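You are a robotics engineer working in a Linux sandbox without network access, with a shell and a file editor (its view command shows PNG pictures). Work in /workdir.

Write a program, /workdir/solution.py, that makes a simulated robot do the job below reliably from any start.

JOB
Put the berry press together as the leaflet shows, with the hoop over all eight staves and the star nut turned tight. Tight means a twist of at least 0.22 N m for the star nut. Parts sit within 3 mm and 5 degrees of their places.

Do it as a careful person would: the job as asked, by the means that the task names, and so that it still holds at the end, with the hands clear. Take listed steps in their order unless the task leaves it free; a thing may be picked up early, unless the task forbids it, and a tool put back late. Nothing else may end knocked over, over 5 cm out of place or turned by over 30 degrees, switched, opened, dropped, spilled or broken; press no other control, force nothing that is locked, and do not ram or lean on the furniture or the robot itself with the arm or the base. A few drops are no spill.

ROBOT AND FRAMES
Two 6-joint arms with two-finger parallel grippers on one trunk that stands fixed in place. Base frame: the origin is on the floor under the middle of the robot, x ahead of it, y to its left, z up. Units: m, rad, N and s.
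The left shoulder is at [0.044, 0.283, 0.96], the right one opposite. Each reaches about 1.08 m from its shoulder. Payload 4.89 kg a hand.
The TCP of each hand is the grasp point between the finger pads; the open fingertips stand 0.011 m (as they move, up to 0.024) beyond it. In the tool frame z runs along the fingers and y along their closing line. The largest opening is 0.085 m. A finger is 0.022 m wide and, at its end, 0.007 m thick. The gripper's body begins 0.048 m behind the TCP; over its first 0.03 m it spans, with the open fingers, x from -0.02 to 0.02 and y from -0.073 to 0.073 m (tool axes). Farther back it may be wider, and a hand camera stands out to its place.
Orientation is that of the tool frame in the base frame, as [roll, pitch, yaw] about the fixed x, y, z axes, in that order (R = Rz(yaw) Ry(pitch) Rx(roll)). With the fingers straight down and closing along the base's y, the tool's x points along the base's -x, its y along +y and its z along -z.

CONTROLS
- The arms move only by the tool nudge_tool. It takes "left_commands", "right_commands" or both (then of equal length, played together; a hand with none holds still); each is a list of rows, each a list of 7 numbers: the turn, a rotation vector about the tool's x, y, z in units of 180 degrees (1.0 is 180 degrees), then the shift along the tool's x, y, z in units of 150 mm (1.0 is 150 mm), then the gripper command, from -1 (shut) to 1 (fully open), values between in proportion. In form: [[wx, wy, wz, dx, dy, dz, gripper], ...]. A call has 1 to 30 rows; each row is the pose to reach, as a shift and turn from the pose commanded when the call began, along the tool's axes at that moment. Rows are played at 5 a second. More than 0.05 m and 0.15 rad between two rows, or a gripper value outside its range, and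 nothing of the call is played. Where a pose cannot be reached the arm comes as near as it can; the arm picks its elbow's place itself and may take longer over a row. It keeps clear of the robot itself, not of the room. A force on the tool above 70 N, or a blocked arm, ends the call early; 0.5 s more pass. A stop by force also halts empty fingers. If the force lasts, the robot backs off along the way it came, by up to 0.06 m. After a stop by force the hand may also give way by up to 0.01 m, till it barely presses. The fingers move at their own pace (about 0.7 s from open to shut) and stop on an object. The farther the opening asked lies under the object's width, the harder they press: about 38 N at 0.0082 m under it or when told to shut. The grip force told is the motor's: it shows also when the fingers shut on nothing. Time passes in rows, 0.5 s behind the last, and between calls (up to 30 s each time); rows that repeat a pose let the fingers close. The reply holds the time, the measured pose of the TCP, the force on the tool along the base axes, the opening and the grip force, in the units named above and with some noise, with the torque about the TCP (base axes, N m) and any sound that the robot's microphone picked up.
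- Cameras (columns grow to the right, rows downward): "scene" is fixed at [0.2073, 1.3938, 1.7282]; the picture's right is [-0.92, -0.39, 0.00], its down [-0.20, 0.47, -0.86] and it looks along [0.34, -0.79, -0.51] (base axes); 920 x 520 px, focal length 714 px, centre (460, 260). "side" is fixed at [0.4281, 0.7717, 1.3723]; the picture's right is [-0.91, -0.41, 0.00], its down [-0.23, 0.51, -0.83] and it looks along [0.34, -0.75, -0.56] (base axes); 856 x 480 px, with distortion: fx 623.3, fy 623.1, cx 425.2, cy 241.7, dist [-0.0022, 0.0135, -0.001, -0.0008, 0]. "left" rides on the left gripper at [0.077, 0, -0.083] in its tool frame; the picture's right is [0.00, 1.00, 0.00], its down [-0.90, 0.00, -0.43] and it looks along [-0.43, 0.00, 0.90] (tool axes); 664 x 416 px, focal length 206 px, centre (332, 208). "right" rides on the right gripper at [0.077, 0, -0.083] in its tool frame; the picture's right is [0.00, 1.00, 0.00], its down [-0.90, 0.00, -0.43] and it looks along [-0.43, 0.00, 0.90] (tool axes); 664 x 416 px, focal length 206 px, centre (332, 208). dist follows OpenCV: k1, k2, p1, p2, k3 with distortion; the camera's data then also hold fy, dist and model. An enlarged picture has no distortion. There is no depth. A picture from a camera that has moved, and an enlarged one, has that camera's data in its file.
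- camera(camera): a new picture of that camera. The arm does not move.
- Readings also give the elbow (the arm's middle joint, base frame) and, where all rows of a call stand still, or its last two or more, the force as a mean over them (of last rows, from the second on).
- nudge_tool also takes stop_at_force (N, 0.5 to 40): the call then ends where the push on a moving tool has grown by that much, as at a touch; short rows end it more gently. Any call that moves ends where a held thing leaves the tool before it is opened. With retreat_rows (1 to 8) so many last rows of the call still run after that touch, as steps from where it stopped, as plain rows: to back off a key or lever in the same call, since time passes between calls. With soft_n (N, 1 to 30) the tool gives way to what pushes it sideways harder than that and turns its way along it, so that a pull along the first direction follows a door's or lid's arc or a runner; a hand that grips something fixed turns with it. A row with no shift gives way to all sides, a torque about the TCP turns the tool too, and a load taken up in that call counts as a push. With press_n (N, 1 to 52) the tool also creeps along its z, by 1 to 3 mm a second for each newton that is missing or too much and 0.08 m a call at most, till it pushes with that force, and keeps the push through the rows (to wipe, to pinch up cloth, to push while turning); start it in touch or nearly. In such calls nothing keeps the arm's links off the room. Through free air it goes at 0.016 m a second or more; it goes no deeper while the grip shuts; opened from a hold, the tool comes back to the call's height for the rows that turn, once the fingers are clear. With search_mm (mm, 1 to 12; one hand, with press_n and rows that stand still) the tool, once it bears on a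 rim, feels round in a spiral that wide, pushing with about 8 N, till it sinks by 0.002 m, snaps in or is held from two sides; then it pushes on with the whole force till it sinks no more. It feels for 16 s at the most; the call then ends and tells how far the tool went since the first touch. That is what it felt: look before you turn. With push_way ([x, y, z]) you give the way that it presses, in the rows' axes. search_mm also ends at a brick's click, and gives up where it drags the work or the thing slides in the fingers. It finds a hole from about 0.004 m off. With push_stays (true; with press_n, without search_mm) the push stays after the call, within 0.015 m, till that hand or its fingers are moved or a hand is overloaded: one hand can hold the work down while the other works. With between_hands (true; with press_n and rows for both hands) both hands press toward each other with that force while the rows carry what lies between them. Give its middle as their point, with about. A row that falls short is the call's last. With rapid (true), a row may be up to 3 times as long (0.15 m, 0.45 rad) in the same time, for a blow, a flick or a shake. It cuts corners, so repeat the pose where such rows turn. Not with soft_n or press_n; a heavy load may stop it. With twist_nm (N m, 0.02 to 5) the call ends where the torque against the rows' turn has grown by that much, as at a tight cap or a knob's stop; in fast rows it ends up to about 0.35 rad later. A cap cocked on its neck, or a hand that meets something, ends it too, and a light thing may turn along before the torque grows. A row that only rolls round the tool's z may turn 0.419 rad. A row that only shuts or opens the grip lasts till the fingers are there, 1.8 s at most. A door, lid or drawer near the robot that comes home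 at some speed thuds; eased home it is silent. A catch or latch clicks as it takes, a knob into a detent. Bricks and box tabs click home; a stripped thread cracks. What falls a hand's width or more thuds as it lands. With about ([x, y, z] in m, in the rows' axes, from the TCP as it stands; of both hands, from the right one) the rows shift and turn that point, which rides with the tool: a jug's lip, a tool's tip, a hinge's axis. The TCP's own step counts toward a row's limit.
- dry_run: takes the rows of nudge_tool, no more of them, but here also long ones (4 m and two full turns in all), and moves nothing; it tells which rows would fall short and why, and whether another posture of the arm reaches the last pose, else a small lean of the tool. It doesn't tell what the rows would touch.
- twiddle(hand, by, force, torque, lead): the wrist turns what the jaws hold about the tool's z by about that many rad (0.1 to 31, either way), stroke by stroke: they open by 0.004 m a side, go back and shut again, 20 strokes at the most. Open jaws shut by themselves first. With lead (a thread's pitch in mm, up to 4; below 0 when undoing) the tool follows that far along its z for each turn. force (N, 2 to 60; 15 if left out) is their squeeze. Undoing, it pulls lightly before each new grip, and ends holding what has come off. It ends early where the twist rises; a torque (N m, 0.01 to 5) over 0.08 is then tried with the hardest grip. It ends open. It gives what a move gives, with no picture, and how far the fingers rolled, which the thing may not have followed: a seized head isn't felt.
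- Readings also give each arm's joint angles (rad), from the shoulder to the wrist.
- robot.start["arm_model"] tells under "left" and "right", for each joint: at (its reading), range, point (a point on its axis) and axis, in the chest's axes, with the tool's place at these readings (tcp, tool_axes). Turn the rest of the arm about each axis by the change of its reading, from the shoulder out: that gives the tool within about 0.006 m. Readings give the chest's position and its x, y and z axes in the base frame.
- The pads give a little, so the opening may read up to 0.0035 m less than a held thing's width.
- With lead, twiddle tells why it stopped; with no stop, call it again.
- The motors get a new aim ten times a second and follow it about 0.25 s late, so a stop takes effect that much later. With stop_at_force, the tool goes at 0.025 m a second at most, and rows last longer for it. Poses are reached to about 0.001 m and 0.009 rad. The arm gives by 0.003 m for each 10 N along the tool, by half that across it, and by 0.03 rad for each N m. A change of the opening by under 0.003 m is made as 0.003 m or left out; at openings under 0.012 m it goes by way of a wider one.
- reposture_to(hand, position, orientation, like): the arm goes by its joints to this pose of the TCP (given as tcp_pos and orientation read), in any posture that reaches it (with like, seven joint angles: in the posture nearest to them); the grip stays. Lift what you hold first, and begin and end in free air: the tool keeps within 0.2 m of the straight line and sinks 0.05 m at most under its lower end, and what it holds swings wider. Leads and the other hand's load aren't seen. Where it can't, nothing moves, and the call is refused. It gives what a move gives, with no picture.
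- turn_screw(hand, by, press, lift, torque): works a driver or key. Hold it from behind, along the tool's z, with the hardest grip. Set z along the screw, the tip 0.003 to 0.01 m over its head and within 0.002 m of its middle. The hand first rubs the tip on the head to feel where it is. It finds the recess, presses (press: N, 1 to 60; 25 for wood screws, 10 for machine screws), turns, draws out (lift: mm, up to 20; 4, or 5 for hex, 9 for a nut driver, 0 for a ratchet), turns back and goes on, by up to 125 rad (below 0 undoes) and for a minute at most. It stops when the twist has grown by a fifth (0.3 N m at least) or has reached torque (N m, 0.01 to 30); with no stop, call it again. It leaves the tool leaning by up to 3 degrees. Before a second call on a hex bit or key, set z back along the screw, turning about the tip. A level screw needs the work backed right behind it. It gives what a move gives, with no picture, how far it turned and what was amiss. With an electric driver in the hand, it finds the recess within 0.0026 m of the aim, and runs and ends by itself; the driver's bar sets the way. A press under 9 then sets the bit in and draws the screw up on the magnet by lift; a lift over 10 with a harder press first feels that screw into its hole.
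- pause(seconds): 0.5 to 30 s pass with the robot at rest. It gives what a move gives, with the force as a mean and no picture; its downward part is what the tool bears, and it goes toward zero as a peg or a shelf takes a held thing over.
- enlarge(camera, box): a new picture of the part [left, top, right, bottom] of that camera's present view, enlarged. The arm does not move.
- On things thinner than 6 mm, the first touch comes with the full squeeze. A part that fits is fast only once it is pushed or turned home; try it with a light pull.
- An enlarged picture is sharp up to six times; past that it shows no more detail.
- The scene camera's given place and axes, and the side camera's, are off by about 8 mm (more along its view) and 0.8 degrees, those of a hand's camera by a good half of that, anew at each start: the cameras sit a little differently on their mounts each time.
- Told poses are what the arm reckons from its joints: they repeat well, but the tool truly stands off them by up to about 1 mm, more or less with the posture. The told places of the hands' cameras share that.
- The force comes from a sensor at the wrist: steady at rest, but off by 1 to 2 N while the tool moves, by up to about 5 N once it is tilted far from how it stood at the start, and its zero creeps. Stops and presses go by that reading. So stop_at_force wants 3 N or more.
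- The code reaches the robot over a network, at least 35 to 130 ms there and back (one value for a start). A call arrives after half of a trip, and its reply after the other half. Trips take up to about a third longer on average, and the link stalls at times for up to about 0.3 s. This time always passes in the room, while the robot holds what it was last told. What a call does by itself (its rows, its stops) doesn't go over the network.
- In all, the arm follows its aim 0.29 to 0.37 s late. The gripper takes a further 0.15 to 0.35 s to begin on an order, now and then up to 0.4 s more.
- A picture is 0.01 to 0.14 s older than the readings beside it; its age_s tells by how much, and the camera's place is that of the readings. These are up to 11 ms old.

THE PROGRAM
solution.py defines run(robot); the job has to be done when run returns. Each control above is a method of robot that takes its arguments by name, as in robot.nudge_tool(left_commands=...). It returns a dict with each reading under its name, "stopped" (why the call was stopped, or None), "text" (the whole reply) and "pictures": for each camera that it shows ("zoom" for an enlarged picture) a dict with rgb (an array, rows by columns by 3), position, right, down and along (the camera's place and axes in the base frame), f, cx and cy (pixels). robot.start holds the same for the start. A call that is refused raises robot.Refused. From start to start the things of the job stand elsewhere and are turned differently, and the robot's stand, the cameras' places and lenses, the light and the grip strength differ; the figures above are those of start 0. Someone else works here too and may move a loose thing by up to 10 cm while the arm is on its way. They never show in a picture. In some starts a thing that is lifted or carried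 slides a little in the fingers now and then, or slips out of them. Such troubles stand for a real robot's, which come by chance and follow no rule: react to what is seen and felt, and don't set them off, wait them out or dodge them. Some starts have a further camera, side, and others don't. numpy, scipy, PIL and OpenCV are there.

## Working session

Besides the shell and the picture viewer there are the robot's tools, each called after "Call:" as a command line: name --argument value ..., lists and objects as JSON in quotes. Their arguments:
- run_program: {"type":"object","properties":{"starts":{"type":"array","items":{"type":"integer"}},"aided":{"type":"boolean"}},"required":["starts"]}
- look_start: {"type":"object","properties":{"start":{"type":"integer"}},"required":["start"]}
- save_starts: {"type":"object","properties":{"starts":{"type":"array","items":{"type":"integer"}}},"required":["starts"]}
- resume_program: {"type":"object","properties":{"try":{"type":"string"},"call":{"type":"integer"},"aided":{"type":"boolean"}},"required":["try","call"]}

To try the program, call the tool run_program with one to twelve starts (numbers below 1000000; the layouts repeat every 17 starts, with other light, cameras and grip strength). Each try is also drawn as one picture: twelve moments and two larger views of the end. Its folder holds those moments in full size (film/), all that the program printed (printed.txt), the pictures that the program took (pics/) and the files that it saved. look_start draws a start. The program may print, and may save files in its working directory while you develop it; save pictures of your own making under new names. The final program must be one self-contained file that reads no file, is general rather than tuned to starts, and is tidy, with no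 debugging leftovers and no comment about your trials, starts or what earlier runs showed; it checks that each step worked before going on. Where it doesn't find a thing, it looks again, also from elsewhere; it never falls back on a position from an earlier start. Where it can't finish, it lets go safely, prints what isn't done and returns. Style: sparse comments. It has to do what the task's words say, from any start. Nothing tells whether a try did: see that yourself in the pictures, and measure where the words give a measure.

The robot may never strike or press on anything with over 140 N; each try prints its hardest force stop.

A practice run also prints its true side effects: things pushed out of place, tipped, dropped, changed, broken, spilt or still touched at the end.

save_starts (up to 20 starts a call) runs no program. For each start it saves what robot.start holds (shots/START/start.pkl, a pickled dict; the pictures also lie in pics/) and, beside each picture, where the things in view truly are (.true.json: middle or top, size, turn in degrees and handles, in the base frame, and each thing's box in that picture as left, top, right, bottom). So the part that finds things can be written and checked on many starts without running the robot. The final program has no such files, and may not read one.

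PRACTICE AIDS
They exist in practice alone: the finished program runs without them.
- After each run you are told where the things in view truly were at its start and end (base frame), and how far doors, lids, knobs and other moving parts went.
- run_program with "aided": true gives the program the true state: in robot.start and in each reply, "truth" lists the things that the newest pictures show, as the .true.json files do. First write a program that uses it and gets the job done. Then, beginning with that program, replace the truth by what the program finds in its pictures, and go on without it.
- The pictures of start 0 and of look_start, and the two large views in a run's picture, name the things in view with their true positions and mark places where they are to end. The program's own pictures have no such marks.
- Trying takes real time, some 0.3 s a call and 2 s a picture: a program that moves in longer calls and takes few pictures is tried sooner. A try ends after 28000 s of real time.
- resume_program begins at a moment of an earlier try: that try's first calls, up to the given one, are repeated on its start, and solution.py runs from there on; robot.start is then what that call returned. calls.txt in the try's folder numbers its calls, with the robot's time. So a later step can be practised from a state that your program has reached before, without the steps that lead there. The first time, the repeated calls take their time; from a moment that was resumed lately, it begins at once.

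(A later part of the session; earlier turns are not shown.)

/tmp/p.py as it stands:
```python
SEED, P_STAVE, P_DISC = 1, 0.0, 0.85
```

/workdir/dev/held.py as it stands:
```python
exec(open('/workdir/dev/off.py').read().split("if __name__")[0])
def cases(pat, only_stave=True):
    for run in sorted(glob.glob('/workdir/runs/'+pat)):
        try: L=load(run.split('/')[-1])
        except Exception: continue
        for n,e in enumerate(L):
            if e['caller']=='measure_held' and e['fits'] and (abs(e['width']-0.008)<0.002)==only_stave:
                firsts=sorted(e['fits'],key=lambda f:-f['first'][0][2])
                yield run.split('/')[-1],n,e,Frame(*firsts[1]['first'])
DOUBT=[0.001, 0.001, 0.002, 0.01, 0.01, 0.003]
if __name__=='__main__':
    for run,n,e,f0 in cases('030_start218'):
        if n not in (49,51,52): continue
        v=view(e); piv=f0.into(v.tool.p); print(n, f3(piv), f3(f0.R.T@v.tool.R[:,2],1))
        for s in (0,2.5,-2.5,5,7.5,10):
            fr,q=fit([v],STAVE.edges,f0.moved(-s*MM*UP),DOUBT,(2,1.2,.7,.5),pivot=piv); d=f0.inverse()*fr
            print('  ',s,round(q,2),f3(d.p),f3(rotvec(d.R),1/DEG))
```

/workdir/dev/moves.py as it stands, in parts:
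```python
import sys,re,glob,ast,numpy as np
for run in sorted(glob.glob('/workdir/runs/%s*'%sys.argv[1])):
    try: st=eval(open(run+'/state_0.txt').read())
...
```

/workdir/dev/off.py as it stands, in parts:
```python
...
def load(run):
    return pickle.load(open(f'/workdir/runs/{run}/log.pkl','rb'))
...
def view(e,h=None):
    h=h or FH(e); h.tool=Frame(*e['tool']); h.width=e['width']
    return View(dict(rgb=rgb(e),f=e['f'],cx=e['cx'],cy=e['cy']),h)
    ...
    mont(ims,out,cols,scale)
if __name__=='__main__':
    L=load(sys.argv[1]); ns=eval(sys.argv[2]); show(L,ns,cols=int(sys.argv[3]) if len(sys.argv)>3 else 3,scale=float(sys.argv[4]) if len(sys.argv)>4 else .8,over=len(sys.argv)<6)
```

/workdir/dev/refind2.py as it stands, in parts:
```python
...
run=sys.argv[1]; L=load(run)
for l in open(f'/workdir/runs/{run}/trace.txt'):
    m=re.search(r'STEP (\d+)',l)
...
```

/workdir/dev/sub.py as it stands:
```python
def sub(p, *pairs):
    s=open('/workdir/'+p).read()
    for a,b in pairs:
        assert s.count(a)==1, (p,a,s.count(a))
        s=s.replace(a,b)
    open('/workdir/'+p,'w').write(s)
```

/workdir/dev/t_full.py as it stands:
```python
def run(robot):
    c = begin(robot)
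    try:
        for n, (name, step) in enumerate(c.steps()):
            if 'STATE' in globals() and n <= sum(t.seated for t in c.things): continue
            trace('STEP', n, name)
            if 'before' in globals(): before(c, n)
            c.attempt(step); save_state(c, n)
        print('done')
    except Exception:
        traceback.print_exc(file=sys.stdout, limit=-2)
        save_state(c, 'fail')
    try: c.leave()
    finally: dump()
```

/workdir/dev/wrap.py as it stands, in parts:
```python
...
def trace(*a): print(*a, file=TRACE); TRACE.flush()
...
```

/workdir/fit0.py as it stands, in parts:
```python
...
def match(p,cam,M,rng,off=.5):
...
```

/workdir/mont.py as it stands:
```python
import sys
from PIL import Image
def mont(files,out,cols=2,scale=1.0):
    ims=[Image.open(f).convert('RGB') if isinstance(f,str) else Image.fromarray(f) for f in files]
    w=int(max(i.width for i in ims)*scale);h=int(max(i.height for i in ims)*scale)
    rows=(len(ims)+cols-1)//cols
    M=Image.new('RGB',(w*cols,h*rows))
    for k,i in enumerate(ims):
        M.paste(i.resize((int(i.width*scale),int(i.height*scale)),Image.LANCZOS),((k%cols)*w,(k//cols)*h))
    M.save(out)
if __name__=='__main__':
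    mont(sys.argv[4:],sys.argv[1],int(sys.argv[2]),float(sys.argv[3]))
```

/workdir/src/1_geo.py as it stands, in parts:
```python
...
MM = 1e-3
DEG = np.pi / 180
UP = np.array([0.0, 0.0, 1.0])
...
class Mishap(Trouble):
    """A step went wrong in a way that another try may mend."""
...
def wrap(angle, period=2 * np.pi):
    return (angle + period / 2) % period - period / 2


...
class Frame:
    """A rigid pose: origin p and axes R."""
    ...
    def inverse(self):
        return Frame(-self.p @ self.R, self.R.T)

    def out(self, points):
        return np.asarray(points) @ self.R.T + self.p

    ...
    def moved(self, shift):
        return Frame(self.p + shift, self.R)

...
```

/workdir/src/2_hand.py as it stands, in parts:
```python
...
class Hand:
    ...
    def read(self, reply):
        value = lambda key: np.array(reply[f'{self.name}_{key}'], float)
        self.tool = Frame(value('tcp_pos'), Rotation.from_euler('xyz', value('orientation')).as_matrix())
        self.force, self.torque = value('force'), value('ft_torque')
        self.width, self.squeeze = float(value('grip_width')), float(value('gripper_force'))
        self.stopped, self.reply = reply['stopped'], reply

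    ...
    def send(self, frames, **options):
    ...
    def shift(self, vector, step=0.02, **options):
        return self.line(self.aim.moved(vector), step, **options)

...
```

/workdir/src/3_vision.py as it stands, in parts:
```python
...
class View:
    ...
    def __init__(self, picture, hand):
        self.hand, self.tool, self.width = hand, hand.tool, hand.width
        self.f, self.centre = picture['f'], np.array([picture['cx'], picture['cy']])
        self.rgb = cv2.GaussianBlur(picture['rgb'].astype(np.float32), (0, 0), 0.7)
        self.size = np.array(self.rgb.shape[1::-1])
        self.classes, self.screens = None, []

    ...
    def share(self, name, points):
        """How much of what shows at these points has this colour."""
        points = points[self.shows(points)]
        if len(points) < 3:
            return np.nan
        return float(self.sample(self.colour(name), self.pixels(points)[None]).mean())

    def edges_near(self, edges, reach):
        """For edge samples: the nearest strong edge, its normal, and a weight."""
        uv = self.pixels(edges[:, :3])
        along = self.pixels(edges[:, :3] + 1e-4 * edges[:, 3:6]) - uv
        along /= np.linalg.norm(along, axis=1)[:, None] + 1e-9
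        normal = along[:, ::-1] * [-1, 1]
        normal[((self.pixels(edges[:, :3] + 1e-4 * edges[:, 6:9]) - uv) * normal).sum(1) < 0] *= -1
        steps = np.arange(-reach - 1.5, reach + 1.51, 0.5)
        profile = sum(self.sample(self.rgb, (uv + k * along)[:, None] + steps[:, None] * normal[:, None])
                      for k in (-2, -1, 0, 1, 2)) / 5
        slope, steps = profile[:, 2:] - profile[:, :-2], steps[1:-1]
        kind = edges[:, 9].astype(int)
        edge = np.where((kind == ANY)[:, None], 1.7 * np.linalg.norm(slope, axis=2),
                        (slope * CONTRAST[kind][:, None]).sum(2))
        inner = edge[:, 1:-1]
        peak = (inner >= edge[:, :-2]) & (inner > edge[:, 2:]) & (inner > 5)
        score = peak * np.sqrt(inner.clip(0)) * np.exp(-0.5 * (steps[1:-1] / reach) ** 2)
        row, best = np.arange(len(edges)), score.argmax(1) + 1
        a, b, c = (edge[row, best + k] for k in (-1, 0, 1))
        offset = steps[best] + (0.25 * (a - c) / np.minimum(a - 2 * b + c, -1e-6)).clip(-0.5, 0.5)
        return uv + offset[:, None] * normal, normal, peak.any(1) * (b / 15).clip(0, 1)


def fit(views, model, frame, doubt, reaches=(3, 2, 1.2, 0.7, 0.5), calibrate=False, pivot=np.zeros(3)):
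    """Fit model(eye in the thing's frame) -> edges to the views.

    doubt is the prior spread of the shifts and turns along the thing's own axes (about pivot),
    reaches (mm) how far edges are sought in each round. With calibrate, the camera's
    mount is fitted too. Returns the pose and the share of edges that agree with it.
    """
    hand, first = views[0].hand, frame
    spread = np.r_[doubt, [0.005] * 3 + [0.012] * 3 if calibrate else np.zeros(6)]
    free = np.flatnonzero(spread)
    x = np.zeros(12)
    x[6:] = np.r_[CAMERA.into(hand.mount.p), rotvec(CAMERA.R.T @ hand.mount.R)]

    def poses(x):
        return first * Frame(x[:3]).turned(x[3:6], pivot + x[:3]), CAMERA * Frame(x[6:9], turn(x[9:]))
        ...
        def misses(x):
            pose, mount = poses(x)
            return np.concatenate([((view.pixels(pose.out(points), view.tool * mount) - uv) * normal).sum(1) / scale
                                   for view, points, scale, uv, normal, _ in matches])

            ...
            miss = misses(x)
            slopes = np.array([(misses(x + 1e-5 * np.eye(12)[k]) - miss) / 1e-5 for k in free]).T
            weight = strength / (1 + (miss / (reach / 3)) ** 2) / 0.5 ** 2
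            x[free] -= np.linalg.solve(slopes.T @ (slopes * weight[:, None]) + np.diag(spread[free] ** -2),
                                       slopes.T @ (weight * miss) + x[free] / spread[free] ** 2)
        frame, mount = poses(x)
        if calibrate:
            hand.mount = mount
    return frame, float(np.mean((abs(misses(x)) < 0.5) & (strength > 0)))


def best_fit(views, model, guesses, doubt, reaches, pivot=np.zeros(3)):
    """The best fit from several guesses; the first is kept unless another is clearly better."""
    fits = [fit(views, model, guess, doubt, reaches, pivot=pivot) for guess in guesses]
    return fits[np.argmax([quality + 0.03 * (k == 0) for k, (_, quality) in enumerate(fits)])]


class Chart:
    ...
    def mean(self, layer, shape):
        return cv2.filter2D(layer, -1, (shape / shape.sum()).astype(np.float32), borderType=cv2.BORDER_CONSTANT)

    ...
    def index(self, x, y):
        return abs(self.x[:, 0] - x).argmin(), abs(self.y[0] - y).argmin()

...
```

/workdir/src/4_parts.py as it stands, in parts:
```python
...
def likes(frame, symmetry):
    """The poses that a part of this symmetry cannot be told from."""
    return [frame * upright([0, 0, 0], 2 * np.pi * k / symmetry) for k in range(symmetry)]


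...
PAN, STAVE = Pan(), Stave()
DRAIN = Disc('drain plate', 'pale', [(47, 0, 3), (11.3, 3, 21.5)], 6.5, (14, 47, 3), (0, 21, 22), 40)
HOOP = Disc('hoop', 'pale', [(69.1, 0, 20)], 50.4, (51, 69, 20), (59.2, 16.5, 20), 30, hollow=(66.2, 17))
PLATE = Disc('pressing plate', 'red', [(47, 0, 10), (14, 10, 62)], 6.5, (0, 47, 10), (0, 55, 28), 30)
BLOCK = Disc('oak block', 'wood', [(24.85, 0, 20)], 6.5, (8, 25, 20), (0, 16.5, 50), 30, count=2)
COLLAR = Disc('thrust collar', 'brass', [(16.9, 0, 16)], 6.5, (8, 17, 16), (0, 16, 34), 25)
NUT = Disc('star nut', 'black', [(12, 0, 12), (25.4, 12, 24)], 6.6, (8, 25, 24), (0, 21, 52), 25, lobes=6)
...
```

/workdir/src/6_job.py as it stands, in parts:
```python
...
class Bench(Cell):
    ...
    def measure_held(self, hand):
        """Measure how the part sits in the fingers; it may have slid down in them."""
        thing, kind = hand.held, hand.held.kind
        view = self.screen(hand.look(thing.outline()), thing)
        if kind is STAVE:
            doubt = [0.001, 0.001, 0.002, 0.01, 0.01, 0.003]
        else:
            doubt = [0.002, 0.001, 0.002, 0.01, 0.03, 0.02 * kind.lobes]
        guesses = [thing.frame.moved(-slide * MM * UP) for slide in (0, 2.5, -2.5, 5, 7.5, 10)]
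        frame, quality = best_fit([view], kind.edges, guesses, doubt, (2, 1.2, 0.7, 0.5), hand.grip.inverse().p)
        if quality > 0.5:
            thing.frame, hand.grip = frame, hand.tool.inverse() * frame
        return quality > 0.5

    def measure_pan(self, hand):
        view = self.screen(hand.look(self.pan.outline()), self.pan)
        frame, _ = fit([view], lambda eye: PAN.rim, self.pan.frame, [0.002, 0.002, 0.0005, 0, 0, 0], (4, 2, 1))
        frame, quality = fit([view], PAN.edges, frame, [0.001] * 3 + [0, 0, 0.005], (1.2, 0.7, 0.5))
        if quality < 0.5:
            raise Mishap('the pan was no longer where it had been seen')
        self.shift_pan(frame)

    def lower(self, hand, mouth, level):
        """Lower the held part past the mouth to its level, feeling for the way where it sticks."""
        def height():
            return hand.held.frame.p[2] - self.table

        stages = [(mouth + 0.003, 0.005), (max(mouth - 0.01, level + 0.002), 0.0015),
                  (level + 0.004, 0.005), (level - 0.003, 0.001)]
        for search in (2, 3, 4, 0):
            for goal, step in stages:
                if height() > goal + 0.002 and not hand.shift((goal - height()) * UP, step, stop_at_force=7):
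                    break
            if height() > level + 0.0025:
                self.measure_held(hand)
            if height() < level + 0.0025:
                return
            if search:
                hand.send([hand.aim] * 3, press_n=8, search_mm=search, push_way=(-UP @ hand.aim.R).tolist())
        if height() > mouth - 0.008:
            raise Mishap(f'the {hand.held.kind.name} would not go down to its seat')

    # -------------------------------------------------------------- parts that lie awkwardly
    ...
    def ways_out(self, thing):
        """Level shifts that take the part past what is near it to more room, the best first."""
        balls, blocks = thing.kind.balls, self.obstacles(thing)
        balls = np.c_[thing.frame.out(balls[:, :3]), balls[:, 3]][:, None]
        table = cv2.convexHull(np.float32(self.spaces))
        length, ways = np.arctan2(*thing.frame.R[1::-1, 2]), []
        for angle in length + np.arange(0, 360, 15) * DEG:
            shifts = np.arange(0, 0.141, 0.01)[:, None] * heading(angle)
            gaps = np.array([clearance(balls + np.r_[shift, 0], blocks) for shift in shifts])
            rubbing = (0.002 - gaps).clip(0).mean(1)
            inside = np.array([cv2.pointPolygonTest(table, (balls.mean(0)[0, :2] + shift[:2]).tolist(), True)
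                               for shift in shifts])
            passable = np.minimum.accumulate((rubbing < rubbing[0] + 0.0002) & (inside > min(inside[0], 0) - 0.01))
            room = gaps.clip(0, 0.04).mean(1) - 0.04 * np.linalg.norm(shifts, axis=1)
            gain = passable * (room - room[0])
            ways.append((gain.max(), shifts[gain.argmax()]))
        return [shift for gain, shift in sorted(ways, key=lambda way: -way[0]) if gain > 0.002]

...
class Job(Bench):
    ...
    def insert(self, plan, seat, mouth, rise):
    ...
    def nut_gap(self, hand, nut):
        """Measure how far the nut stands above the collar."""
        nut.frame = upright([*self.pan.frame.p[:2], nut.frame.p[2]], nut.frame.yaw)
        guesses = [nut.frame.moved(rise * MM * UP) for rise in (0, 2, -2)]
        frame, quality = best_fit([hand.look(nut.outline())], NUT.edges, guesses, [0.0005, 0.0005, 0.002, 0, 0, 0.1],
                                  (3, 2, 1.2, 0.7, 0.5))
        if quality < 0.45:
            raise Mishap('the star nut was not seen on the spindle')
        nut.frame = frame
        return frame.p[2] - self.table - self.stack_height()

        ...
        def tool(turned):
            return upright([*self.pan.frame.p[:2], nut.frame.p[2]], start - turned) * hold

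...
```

```bash
cd /workdir; cat > /tmp/h5.py <<'E'
exec(open('/workdir/dev/off.py').read().split("if __name__")[0])
import re, collections
vsrc=open('/workdir/src/3_vision.py').read(); vsrc=vsrc[vsrc.index('def fit('):vsrc.index('def best_fit')]
exec(vsrc.replace('float(np.mean((abs(misses(x)) < 0.5) & (strength > 0)))','(np.mean((abs(misses(x)) < 0.5) & (strength > 0)), np.mean((abs(misses(x)) < 0.5) * strength))'))
K=[None,DRAIN,*[STAVE]*8,HOOP,PLATE,BLOCK,BLOCK,COLLAR,NUT,NUT]
R=collections.defaultdict(list)
for run in sorted(glob.glob('/workdir/runs/%s*'%sys.argv[1])):
    L=load(run.split('/')[-1]); step=0; last={}
    for l in open(run+'/trace.txt'):
        if l.startswith('STEP'): step=int(l.split()[1])
        m=re.match(r'\s+fit (\w+) \[(\d+)(.*?)\] q ([\d.]+)',l)
        if m: last[int(m[2])]=(m[1],step,float(m[4]))
    for n,(who,step,q) in last.items():
        kind=PAN if who in('measure_pan','calibrate','measure') else K[step]
        if kind is None or (who=='measure' and step): continue
        model=STAVE.above_rack if kind is STAVE and who!='measure_held' else kind.edges
        fr,r=fit([view(L[n])],model,Frame(*L[n]['fits'][-1]['out']),[1e-5]*6,(0.7 if who in('locate','measure') else 0.5,))
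        if r and r[0]>0: R[who,kind.name].append((q,q*r[1]/r[0]))
for k,v in sorted(R.items()):
    v=np.array(v); good=v[v[:,0]>0.5]; bad=v[v[:,0]<=0.5]
    print(k[0],k[1],len(good),'old',np.percentile(good[:,0],[0,50]).round(2),'new',np.percentile(good[:,1],[0,50]).round(2),bad.round(2).tolist() or '')
E
python3 /tmp/h5.py 029 > /tmp/o1 2>&1 & python3 /tmp/h5.py 030 > /tmp/o2 2>&1; wait; paste -d'|' /tmp/o1 <(sed 's/^[a-z_ ]*//' /tmp/o2) | cut -c1-200
```

```text
calibrate press pan 24 old [0.9  0.93] new [0.66 0.86] |24 old [0.88 0.92] new [0.71 0.82] 
confirm drain plate 12 old [0.65 0.72] new [0.61 0.67] |12 old [0.63 0.73] new [0.59 0.67] 
confirm hoop 12 old [0.77 0.82] new [0.77 0.82] |12 old [0.71 0.84] new [0.69 0.84] 
confirm oak block 24 old [0.78 0.93] new [0.75 0.9 ] |24 old [0.83 0.94] new [0.8  0.91] 
confirm oak stave 96 old [0.81 0.92] new [0.75 0.9 ] |96 old [0.79 0.92] new [0.63 0.89] [[0.47, 0.44]]
confirm pressing plate 12 old [0.88 0.92] new [0.81 0.85] |12 old [0.89 0.92] new [0.76 0.83] 
confirm star nut 12 old [0.74 0.88] new [0.71 0.85] |12 old [0.84 0.86] new [0.8  0.84] 
confirm thrust collar 12 old [0.89 0.92] new [0.79 0.87] |12 old [0.9  0.92] new [0.77 0.87] 
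locate drain plate 12 old [0.77 0.83] new [0.75 0.81] |12 old [0.76 0.8 ] new [0.73 0.78] 
locate hoop 12 old [0.66 0.76] new [0.64 0.74] |12 old [0.65 0.76] new [0.64 0.75] 
locate oak block 24 old [0.86 0.92] new [0.85 0.92] |24 old [0.85 0.92] new [0.84 0.92] 
locate pressing plate 12 old [0.89 0.92] new [0.83 0.89] |12 old [0.74 0.92] new [0.69 0.88] 
locate star nut 12 old [0.77 0.91] new [0.71 0.86] |12 old [0.73 0.9 ] new [0.71 0.85] 
locate thrust collar 12 old [0.88 0.91] new [0.86 0.9 ] |12 old [0.86 0.9 ] new [0.84 0.88] 
measure press pan 12 old [0.95 0.97] new [0.95 0.97] |12 old [0.94 0.96] new [0.94 0.96] 
measure_held drain plate 13 old [0.66 0.96] new [0.61 0.94] |12 old [0.93 0.96] new [0.91 0.93] 
measure_held hoop 12 old [0.89 0.94] new [0.87 0.92] |12 old [0.65 0.94] new [0.62 0.91] 
measure_held oak block 24 old [0.76 0.82] new [0.68 0.75] |24 old [0.79 0.85] new [0.69 0.76] 
measure_held oak stave 98 old [0.58 0.96] new [0.5  0.94] [[0.39, 0.35]]|103 old [0.77 0.97] new [0.75 0.94] 
measure_held pressing plate 14 old [0.87 0.92] new [0.83 0.89] |14 old [0.85 0.9 ] new [0.75 0.87] 
measure_held star nut 15 old [0.73 0.85] new [0.7 0.8] |13 old [0.78 0.88] new [0.71 0.83] 
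measure_held thrust collar 12 old [0.9  0.96] new [0.88 0.95] |12 old [0.88 0.97] new [0.88 0.95] 
measure_pan press pan 192 old [0.75 0.92] new [0.72 0.89] |193 old [0.7  0.92] new [0.65 0.88] 
nut_gap star nut 173 old [0.52 0.85] new [0.47 0.81] [[0.46, 0.43]]|176 old [0.51 0.67] new [0.46 0.6 ] [[0.47, 0.44], [0.5, 0.47], [0.5, 0.48], [0.5, 0.46]]
pick drain plate 12 old [0.78 0.8 ] new [0.76 0.77] |13 old [0.73 0.81] new [0.71 0.79] [[0.2, 0.18]]
pick hoop 13 old [0.9  0.92] new [0.87 0.9 ] |13 old [0.87 0.92] new [0.85 0.9 ] [[0.04, 0.04]]
pick oak block 25 old [0.89 0.9 ] new [0.83 0.87] |24 old [0.88 0.9 ] new [0.83 0.88] 
pick oak stave 98 old [0.64 0.92] new [0.62 0.91] |98 old [0.71 0.91] new [0.64 0.89] [[0.42, 0.33]]
pick pressing plate 13 old [0.92 0.97] new [0.89 0.95] [[0.1, 0.08]]|12 old [0.91 0.97] new [0.89 0.94] [[0.05, 0.03], [0.07, 0.05]]
pick star nut 15 old [0.69 0.85] new [0.65 0.81] |13 old [0.78 0.88] new [0.72 0.83] 
pick thrust collar 13 old [0.82 0.95] new [0.78 0.89] |17 old [0.77 0.97] new [0.69 0.91] 
```

```bash
cd /workdir; python3 - <<'E'
import sys; sys.path.insert(0,'dev')
from sub import sub
sub('src/3_vision.py',("self.classes, self.screens = None, []","self.classes, self.screens, self.faintest = None, [], 5"),
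("& (inner > 5)","& (inner > self.faintest)"))
E
run(){ python3 /tmp/h4.py "
for t in $1:
    for v in V: v.faintest=t
    variant(str(t),$2,0,0)
"; }
run "(10,14,20)" "(7,14,24)" > /tmp/o1 2>&1 & run "(10,14,20)" "(12,14,20)" > /tmp/o2 2>&1; wait; cat /tmp/o1 /tmp/o2 | sed 's/np.float64//g' | cut -c1-220; grep -B1 -H "nut_gap.*q 0.\(4\|50\)" runs/0{29,30}_*/trace.txt | grep nut_gap | cut -c1-140
```

```text
237
10 margin [0.   0.03 0.11 0.14] q [0.71 0.77 0.95] z err [-5.  -1.3 -0.3  0.2  0.7  2.   2.4] y [-0.3  0.4  1.3]
      [('202', 29, 0.01, (-0.8)), ('203', 37, 0.06, (-1.9)), ('204', 33, 0.02, (0.0)), ('205', 45, 0.02, (0.0)), ('207', 25, 0.01, (-0.7)), ('208', 53, 0.0, (-0.8)), ('216', 25, 0.24, (2.1)), ('216', 33, 0.1, (2.2)), ('2
14 margin [-0.01  0.02  0.08  0.14] q [0.64 0.72 0.92] z err [-5.  -1.5 -0.2  0.3  0.7  1.9  2.4] y [-0.4  0.4  1.2]
      [('201', 42, -0.01, (0.3)), ('203', 37, 0.08, (-2.0)), ('203', 53, 0.06, (-1.6)), ('204', 25, -0.01, (-2.6)), ('204', 33, 0.02, (0.0)), ('208', 53, 0.0, (-0.8)), ('216', 25, 0.15, (2.4)), ('216', 33, 0.29, (2.2)), 
20 margin [-0.02 -0.    0.05  0.12] q [0.49 0.6  0.88] z err [-8.  -3.  -0.2  0.4  0.9  2.   2.5] y [-0.4  0.4  1.2]
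      [('200', 37, 0.0, (1.2)), ('201', 42, -0.02, (1.0)), ('202', 53, 0.02, (-1.0)), ('203', 29, -0.0, (1.0)), ('203', 37, 0.11, (-2.0)), ('203', 45, 0.01, (0.8)), ('203', 53, -0.01, (0.6)), ('205', 37, 0.01, (-1.5)), (
237
10 margin [-0.01  0.03  0.11  0.19] q [0.68 0.75 0.95] z err [-1.6 -1.1 -0.2  0.3  0.9  2.   2.5] y [-0.2  0.5  1.5]
      [('201', 46, -0.0, (0.2)), ('203', 25, 0.02, (0.5)), ('208', 53, -0.03, (-0.7)), ('216', 25, 0.34, (2.3)), ('216', 41, 0.02, (1.6)), ('217', 37, -0.01, (-0.9)), ('218', 71, -0.03, (-1.4)), ('219', 35, 0.1, (2.5)), 
14 margin [-0.01  0.03  0.11  0.19] q [0.58 0.64 0.9 ] z err [-4.8 -1.5 -0.2  0.3  0.9  2.   2.5] y [-0.3  0.4  1.4]
      [('203', 25, 0.01, (1.1)), ('203', 37, 0.05, (-2.2)), ('203', 53, 0.0, (0.9)), ('204', 25, -0.0, (-2.6)), ('208', 53, -0.03, (-0.7)), ('216', 25, 0.25, (2.5)), ('217', 37, -0.03, (-0.1)), ('218', 25, 0.02, (-4.8)),
20 margin [-0.02  0.01  0.08  0.14] q [0.43 0.53 0.84] z err [-5.3 -1.7 -0.1  0.5  1.   2.2  2.5] y [-0.5  0.4  1.3]
      [('201', 38, -0.02, (1.0)), ('203', 25, 0.05, (-1.4)), ('203', 29, 0.01, (1.1)), ('203', 37, 0.08, (-2.2)), ('203', 49, 0.01, (0.8)), ('204', 25, -0.01, (-2.6)), ('205', 37, -0.01, (-1.6)), ('205', 41, 0.02, (1.1))
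runs/029_start203/trace.txt:   fit nut_gap [102] q 0.46 at [765.2, 0.2, 924.2] moved [-0.1, 0.6, -0.1] [0.0, 0.0, 0.02]
runs/030_start220/trace.txt:   fit nut_gap [123] q 0.47 at [766.0, 0.2, 928.1] moved [-0.0, 0.0, -1.0] [0.0, 0.0, -0.05]
runs/030_start220/trace.txt:   fit nut_gap [125] q 0.50 at [766.0, 0.1, 926.5] moved [0.0, -0.0, -0.7] [0.0, 0.0, -0.22]
runs/030_start220/trace.txt:   fit nut_gap [128] q 0.50 at [766.0, 0.1, 924.1] moved [0.1, -0.0, -0.4] [0.0, 0.0, -0.2]
runs/030_start220/trace.txt:   fit nut_gap [130] q 0.50 at [766.0, 0.2, 922.3] moved [-0.0, 0.0, -0.8] [0.0, 0.0, -0.04]
```

```bash
cd /workdir; python3 /tmp/h4.py "
res=[]
for (run,n,e,f0,t),v in zip(C,V):
    far=-np.sign(f0.into(v.camera.p)[1])*0.018
    zs=np.arange(-16,9,0.25)*MM
    pts=f0.out(np.array([[x,far,0.09+z] for z in zs for x in (-0.001,0,0.001)]))
    w=v.sample(v.colour('wood'),v.pixels(pts)[None]).reshape(-1,3).mean(1)
    k=np.convolve(w,np.r_[-np.ones(8),np.ones(8)]/8,'same'); k[:8]=k[-8:]=0
    s=zs[k.argmax()]
    res.append(((v.tool.p[2]-f0.p[2]-s)*1e3-t,k.max(),run[-3:],n,s*1e3))
err=np.array([r[0] for r in res]); print(np.percentile(err,[0,2,25,50,75,98,100]).round(1), np.percentile([r[1] for r in res],[0,2,10,50]).round(2))
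print([(r[2],r[3],round(r[0],1),round(r[1],2),round(r[4],1)) for r in res if abs(r[0]-np.median(err))>1.5 or r[1]<0.7 or r[0]!=r[0] or (r[2],r[3])==('218',49)])
" | sed 's/np.float64//g; s/np.float32//g; s/[()]//g'
```

```text
237
[-5.3 -1.8  0.1  0.7  1.2  2.5  3. ] [0.51 0.71 0.94 0.96]
['212', 35, -5.3, 0.97, 5.5, '213', 33, -5.3, 0.55, 5.8, '216', 25, 2.8, 0.94, -2.5, '216', 29, 2.5, 0.96, -1.8, '216', 33, 2.5, 0.99, -2.3, '216', 37, 2.3, 0.94, -1.8, '216', 49, 2.5, 0.95, -2.3, '218', 37, -4.9, 0.9, 4.5, '218', 49, -0.1, 0.99, -4.8, '219', 35, 2.4, 0.94, -1.8, '219', 39, 2.3, 0.96, -1.0, '219', 43, 2.7, 0.95, -1.8, '219', 51, -3.5, 0.69, 4.0, '219', 59, 2.4, 0.96, -1.8, '220', 37, -0.3, 0.51, 1.2, '222', 25, -0.8, 0.95, 0.5, '222', 61, -1.3, 0.97, -3.3, '222', 65, -0.8, 0.95, -1.5, '222', 69, -1.0, 0.73, 0.5, '222', 77, -1.0, 0.96, -3.0, '223', 37, -3.1, 0.78, 2.8, 't13', 46, 2.2, 0.98, -1.5, 't13', 54, 3.0, 0.63, -1.8, 't36', 37, -0.7, 0.65, 0.5]
```

```bash
cd /workdir; python3 - <<'E'
import sys; sys.path.insert(0,'dev')
from sub import sub
sub('src/3_vision.py',("self.classes, self.screens, self.faintest = None, [], 5","self.classes, self.screens = None, []"),
("& (inner > self.faintest)","& (inner > 5)"),
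("calibrate=False, pivot=np.zeros(3)):\n","calibrate=False, pivot=np.zeros(3),\n        strict=False):\n"),
("""    mount is fitted too. Returns the pose and the share of edges that agree with it.
""","""    mount is fitted too. Returns the pose and the share of edges that agree with it;
    with strict, faint edges count for less in that share.
"""),
("np.mean((abs(misses(x)) < 0.5) & (strength > 0))","np.mean((abs(misses(x)) < 0.5) * (strength if strict else strength > 0))"),
("def best_fit(views, model, guesses, doubt, reaches, pivot=np.zeros(3)):","def best_fit(views, model, guesses, doubt, reaches, **options):"),
("reaches, pivot=pivot) for guess","reaches, **options) for guess"))
sub('src/6_job.py',
("""        frame, quality = best_fit([view], kind.edges, guesses, doubt, (2, 1.2, 0.7, 0.5), hand.grip.inverse().p)
        if quality > 0.5:
            thing.frame, hand.grip = frame, hand.tool.inverse() * frame
        return quality > 0.5
""","""        frame, quality = best_fit([view], kind.edges, guesses, doubt, (2, 1.2, 0.7, 0.5),
                                  pivot=hand.grip.inverse().p, strict=True)
        if quality > 0.45:
            thing.frame, hand.grip = frame, hand.tool.inverse() * frame
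        return quality > 0.45
"""),
('''        """Lower the held part past the mouth to its level, feeling for the way where it sticks."""
''','''        """Lower the held part past the mouth to its level, never pressing so hard that it slides in the fingers."""
'''),
("""        stages = [(mouth + 0.003, 0.005), (max(mouth - 0.01, level + 0.002), 0.0015),
                  (level + 0.004, 0.005), (level - 0.003, 0.001)]
        for search in (2, 3, 4, 0):
            for goal, step in stages:
                if height() > goal + 0.002 and not hand.shift((goal - height()) * UP, step, stop_at_force=7):
                    break
            if height() > level + 0.0025:
                self.measure_held(hand)
            if height() < level + 0.0025:
                return
            if search:
                hand.send([hand.aim] * 3, press_n=8, search_mm=search, push_way=(-UP @ hand.aim.R).tolist())
        if height() > mouth - 0.008:
            raise Mishap(f'the {hand.held.kind.name} would not go down to its seat')
""","""        unloaded, seated = hand.force[2], level + 0.003
        for goal, step in ((mouth + 0.003, 0.005), (max(mouth - 0.01, level + 0.002), 0.0015),
                           (level + 0.004, 0.005), (level - 0.003, 0.001)):
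            more = float(np.clip(8 + unloaded - hand.force[2], 3, 7))
            if height() > goal + 0.002 and not hand.shift((goal - height()) * UP, step, stop_at_force=more):
                break
        if height() > max(seated, mouth - 0.008) and not (self.measure_held(hand) and height() < seated):
            raise Mishap(f'the {hand.held.kind.name} would not go down to its seat')
"""))
E
grep -n "best_fit(" src/*.py | cut -c1-170; python3 dev/off.py 030_start220 "[122,123,125,128]" 2 0.9 >/dev/null; grep -E "^gap|^twists" runs/030_start220/trace.txt | tr '\n' ' ' | cut -c1-600
```

```text
src/3_vision.py:174:def best_fit(views, model, guesses, doubt, reaches, **options):
src/4_parts.py:80:        return best_fit(views, self.edges, guesses, [0.002] * 3 + [0, 0, 0.05], (2, 1.2, 0.7))
src/5_cell.py:190:                thing.frame, quality = best_fit([view], kind.edges, guesses, doubt, (6, 3, 2, 1.2, 0.7))
src/6_job.py:77:        frame, quality = best_fit([view], kind.edges, guesses, doubt, (2, 1.2, 0.7, 0.5),
src/6_job.py:327:        frame, quality = best_fit([view], model, guesses, [0.0005, 0.0005, 0.001] + [0.005] * 3, (1.5, 1, 0.7, 0.5))
src/6_job.py:357:        frame, quality = best_fit([hand.look(nut.outline())], NUT.edges, guesses, [0.0005, 0.0005, 0.002, 0, 0, 0.1],
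gap 10.4 gap 9.4 gap 8.5 gap 7.6 gap 7.0 gap 5.9 gap 5.2 gap 4.1 gap 3.5 gap 2.6 gap 1.7 twists right 180 [0.03, 0.07, -0.03, -0.02, 0.05, 0.02, -0.01, -0.04] gap 0.8 twists right 180 [0.09, 0.06, 0.01, 0.05, 0.03, 0.0, -0.03, 0.02] gap -0.0 twists right 180 [0.09, 0.16, 0.32, 0.04, 0.27, 0.15, 0.57, 0.64] gap -0.1 
```

View /tmp/m.png

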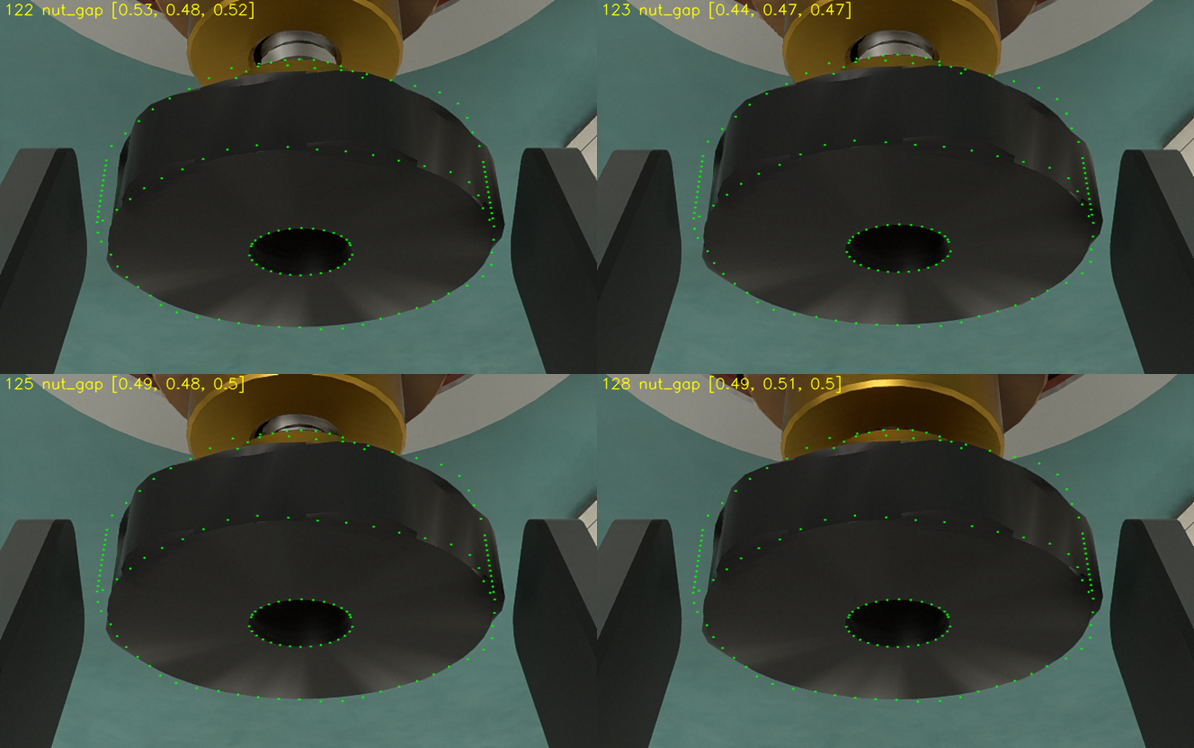

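```bash
cd /workdir; for f in runs/0{29,30}_*/trace.txt; do grep "^twists" $f | tail -1 | sed -E 's/twists (.)[a-z]* /\1/; s/\[([^,]*, ){3}/[/; s/, /,/g'; done | tr '\n' ' '; echo; cat > /tmp/n1.py <<'E'
exec(open('/workdir/dev/off.py').read().split("if __name__")[0])
import time
for run in ('030_start220','029_start203','030_start212','030_start219','029_start207'):
    L=load(run); out=[]
    for n,e in list(enumerate(L))[::-1]:
        if e['caller']=='nut_gap' and len(out)<7 and n%2:
            v=view(e); f0=sorted([Frame(*f['first']) for f in e['fits']],key=lambda f:f.p[2])[1]; old=e['fits'][-1]; t=time.time()
            g=[fr.moved(r*MM*UP) for r in (0,2,-2) for fr in likes(f0,18)[:3]]
            fr,q=best_fit([v],NUT.edges,g,[0.0005,0.0005,0.002,0,0,0.1],(3,2,1.2,.7,.5))
            out.append(f"{old['q']:.2f}>{q:.2f} {(fr.p[2]-old['out'][0][2])*1e3:+.1f} {wrap(fr.yaw-f0.yaw,np.pi/3)/DEG:+.0f}")
    print(run[-3:],' | '.join(out),round(time.time()-t,2))
E
python3 /tmp/n1.py
```

```text
l180 [0.21,0.29,0.31,0.39,0.39] l180 [0.17,0.28,0.16,0.41,0.45] l180 [0.26,0.31,0.26,0.53,0.52] r180 [0.15,0.24,0.29,0.38,0.44] l180 [0.18,0.27,0.1,0.58,0.72] r180 [0.04,0.11,0.21,0.63,0.77] r120 [0.35,0.22,0.25,0.64,0.44] l180 [0.3,0.27,0.32,0.4,0.42] r180 [0.32,0.24,0.57,0.24,0.49] l180 [0.23,0.28,0.3,0.41,0.4] l180 [0.25,0.22,0.24,0.39,0.46] l180 [-0.0,0.11,0.19,0.66,0.5] r180 [0.33,0.28,0.31,0.48,0.45] r180 [0.11,0.29,0.41,0.28,0.7] l120 [0.36,0.26,0.24,0.57,0.62] r180 [0.23,0.32,0.33,0.37,0.39] l180 [0.18,0.35,0.43,0.12,0.45] l180 [0.22,0.21,0.36,0.54,0.57] l180 [0.06,0.23,0.34,0.37,0.39] l180 [0.25,0.26,0.33,0.39,0.44] r180 [0.04,0.27,0.15,0.57,0.64] l180 [0.24,0.32,0.39,0.15,0.36] r180 [0.31,0.33,0.18,0.44,0.38] r120 [0.05,0.34,0.31,0.5,0.56] 
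220 0.56>0.84 -0.0 +21 | 0.59>0.84 -0.1 +20 | 0.59>0.87 -0.1 +20 | 0.56>0.83 +0.0 +19 | 0.50>0.84 -0.0 +19 | 0.47>0.84 -0.0 +20 | 0.51>0.87 +0.0 +20 0.15
203 0.61>0.90 -0.0 -20 | 0.56>0.84 -0.1 -20 | 0.61>0.88 -0.1 -20 | 0.61>0.88 -0.0 -20 | 0.60>0.85 -0.0 -20 | 0.60>0.83 -0.0 -20 | 0.60>0.87 -0.0 -20 0.15
212 0.61>0.86 +0.0 +18 | 0.59>0.87 -0.1 +20 | 0.60>0.86 -0.0 +19 | 0.60>0.86 -0.0 +20 | 0.58>0.85 -0.1 -19 | 0.64>0.85 -0.1 -19 | 0.94>0.94 +0.0 +3 0.13
219 0.63>0.86 -0.0 +19 | 0.57>0.86 -0.0 +19 | 0.64>0.85 -0.0 +19 | 0.60>0.85 +0.0 +17 | 0.60>0.80 +0.0 +21 | 0.60>0.84 -0.0 +20 | 0.89>0.89 +0.0 -2 0.14
207 0.85>0.85 +0.0 -1 | 0.84>0.84 +0.0 -2 | 0.84>0.84 +0.0 -2 | 0.84>0.84 +0.0 -2 | 0.83>0.83 +0.0 -2 | 0.84>0.84 +0.1 +20 | 0.76>0.83 +0.0 +21 0.14
```

```bash
cd /workdir; python3 - <<'E'
import sys; sys.path.insert(0,'dev')
from sub import sub
sub('src/6_job.py',("""        guesses = [nut.frame.moved(rise * MM * UP) for rise in (0, 2, -2)]
""","""        guesses = [frame.moved(rise * MM * UP) for rise in (0, 2, -2) for frame in likes(nut.frame, 18)[:3]]
"""))
E
echo "SEED, P_STAVE, P_DISC = 7, 0.25, 0.4" > /tmp/p.py; ./mk.sh dev/wrap.py /tmp/p.py dev/dropper.py dev/t_full.py
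```

```text
(no output)
```

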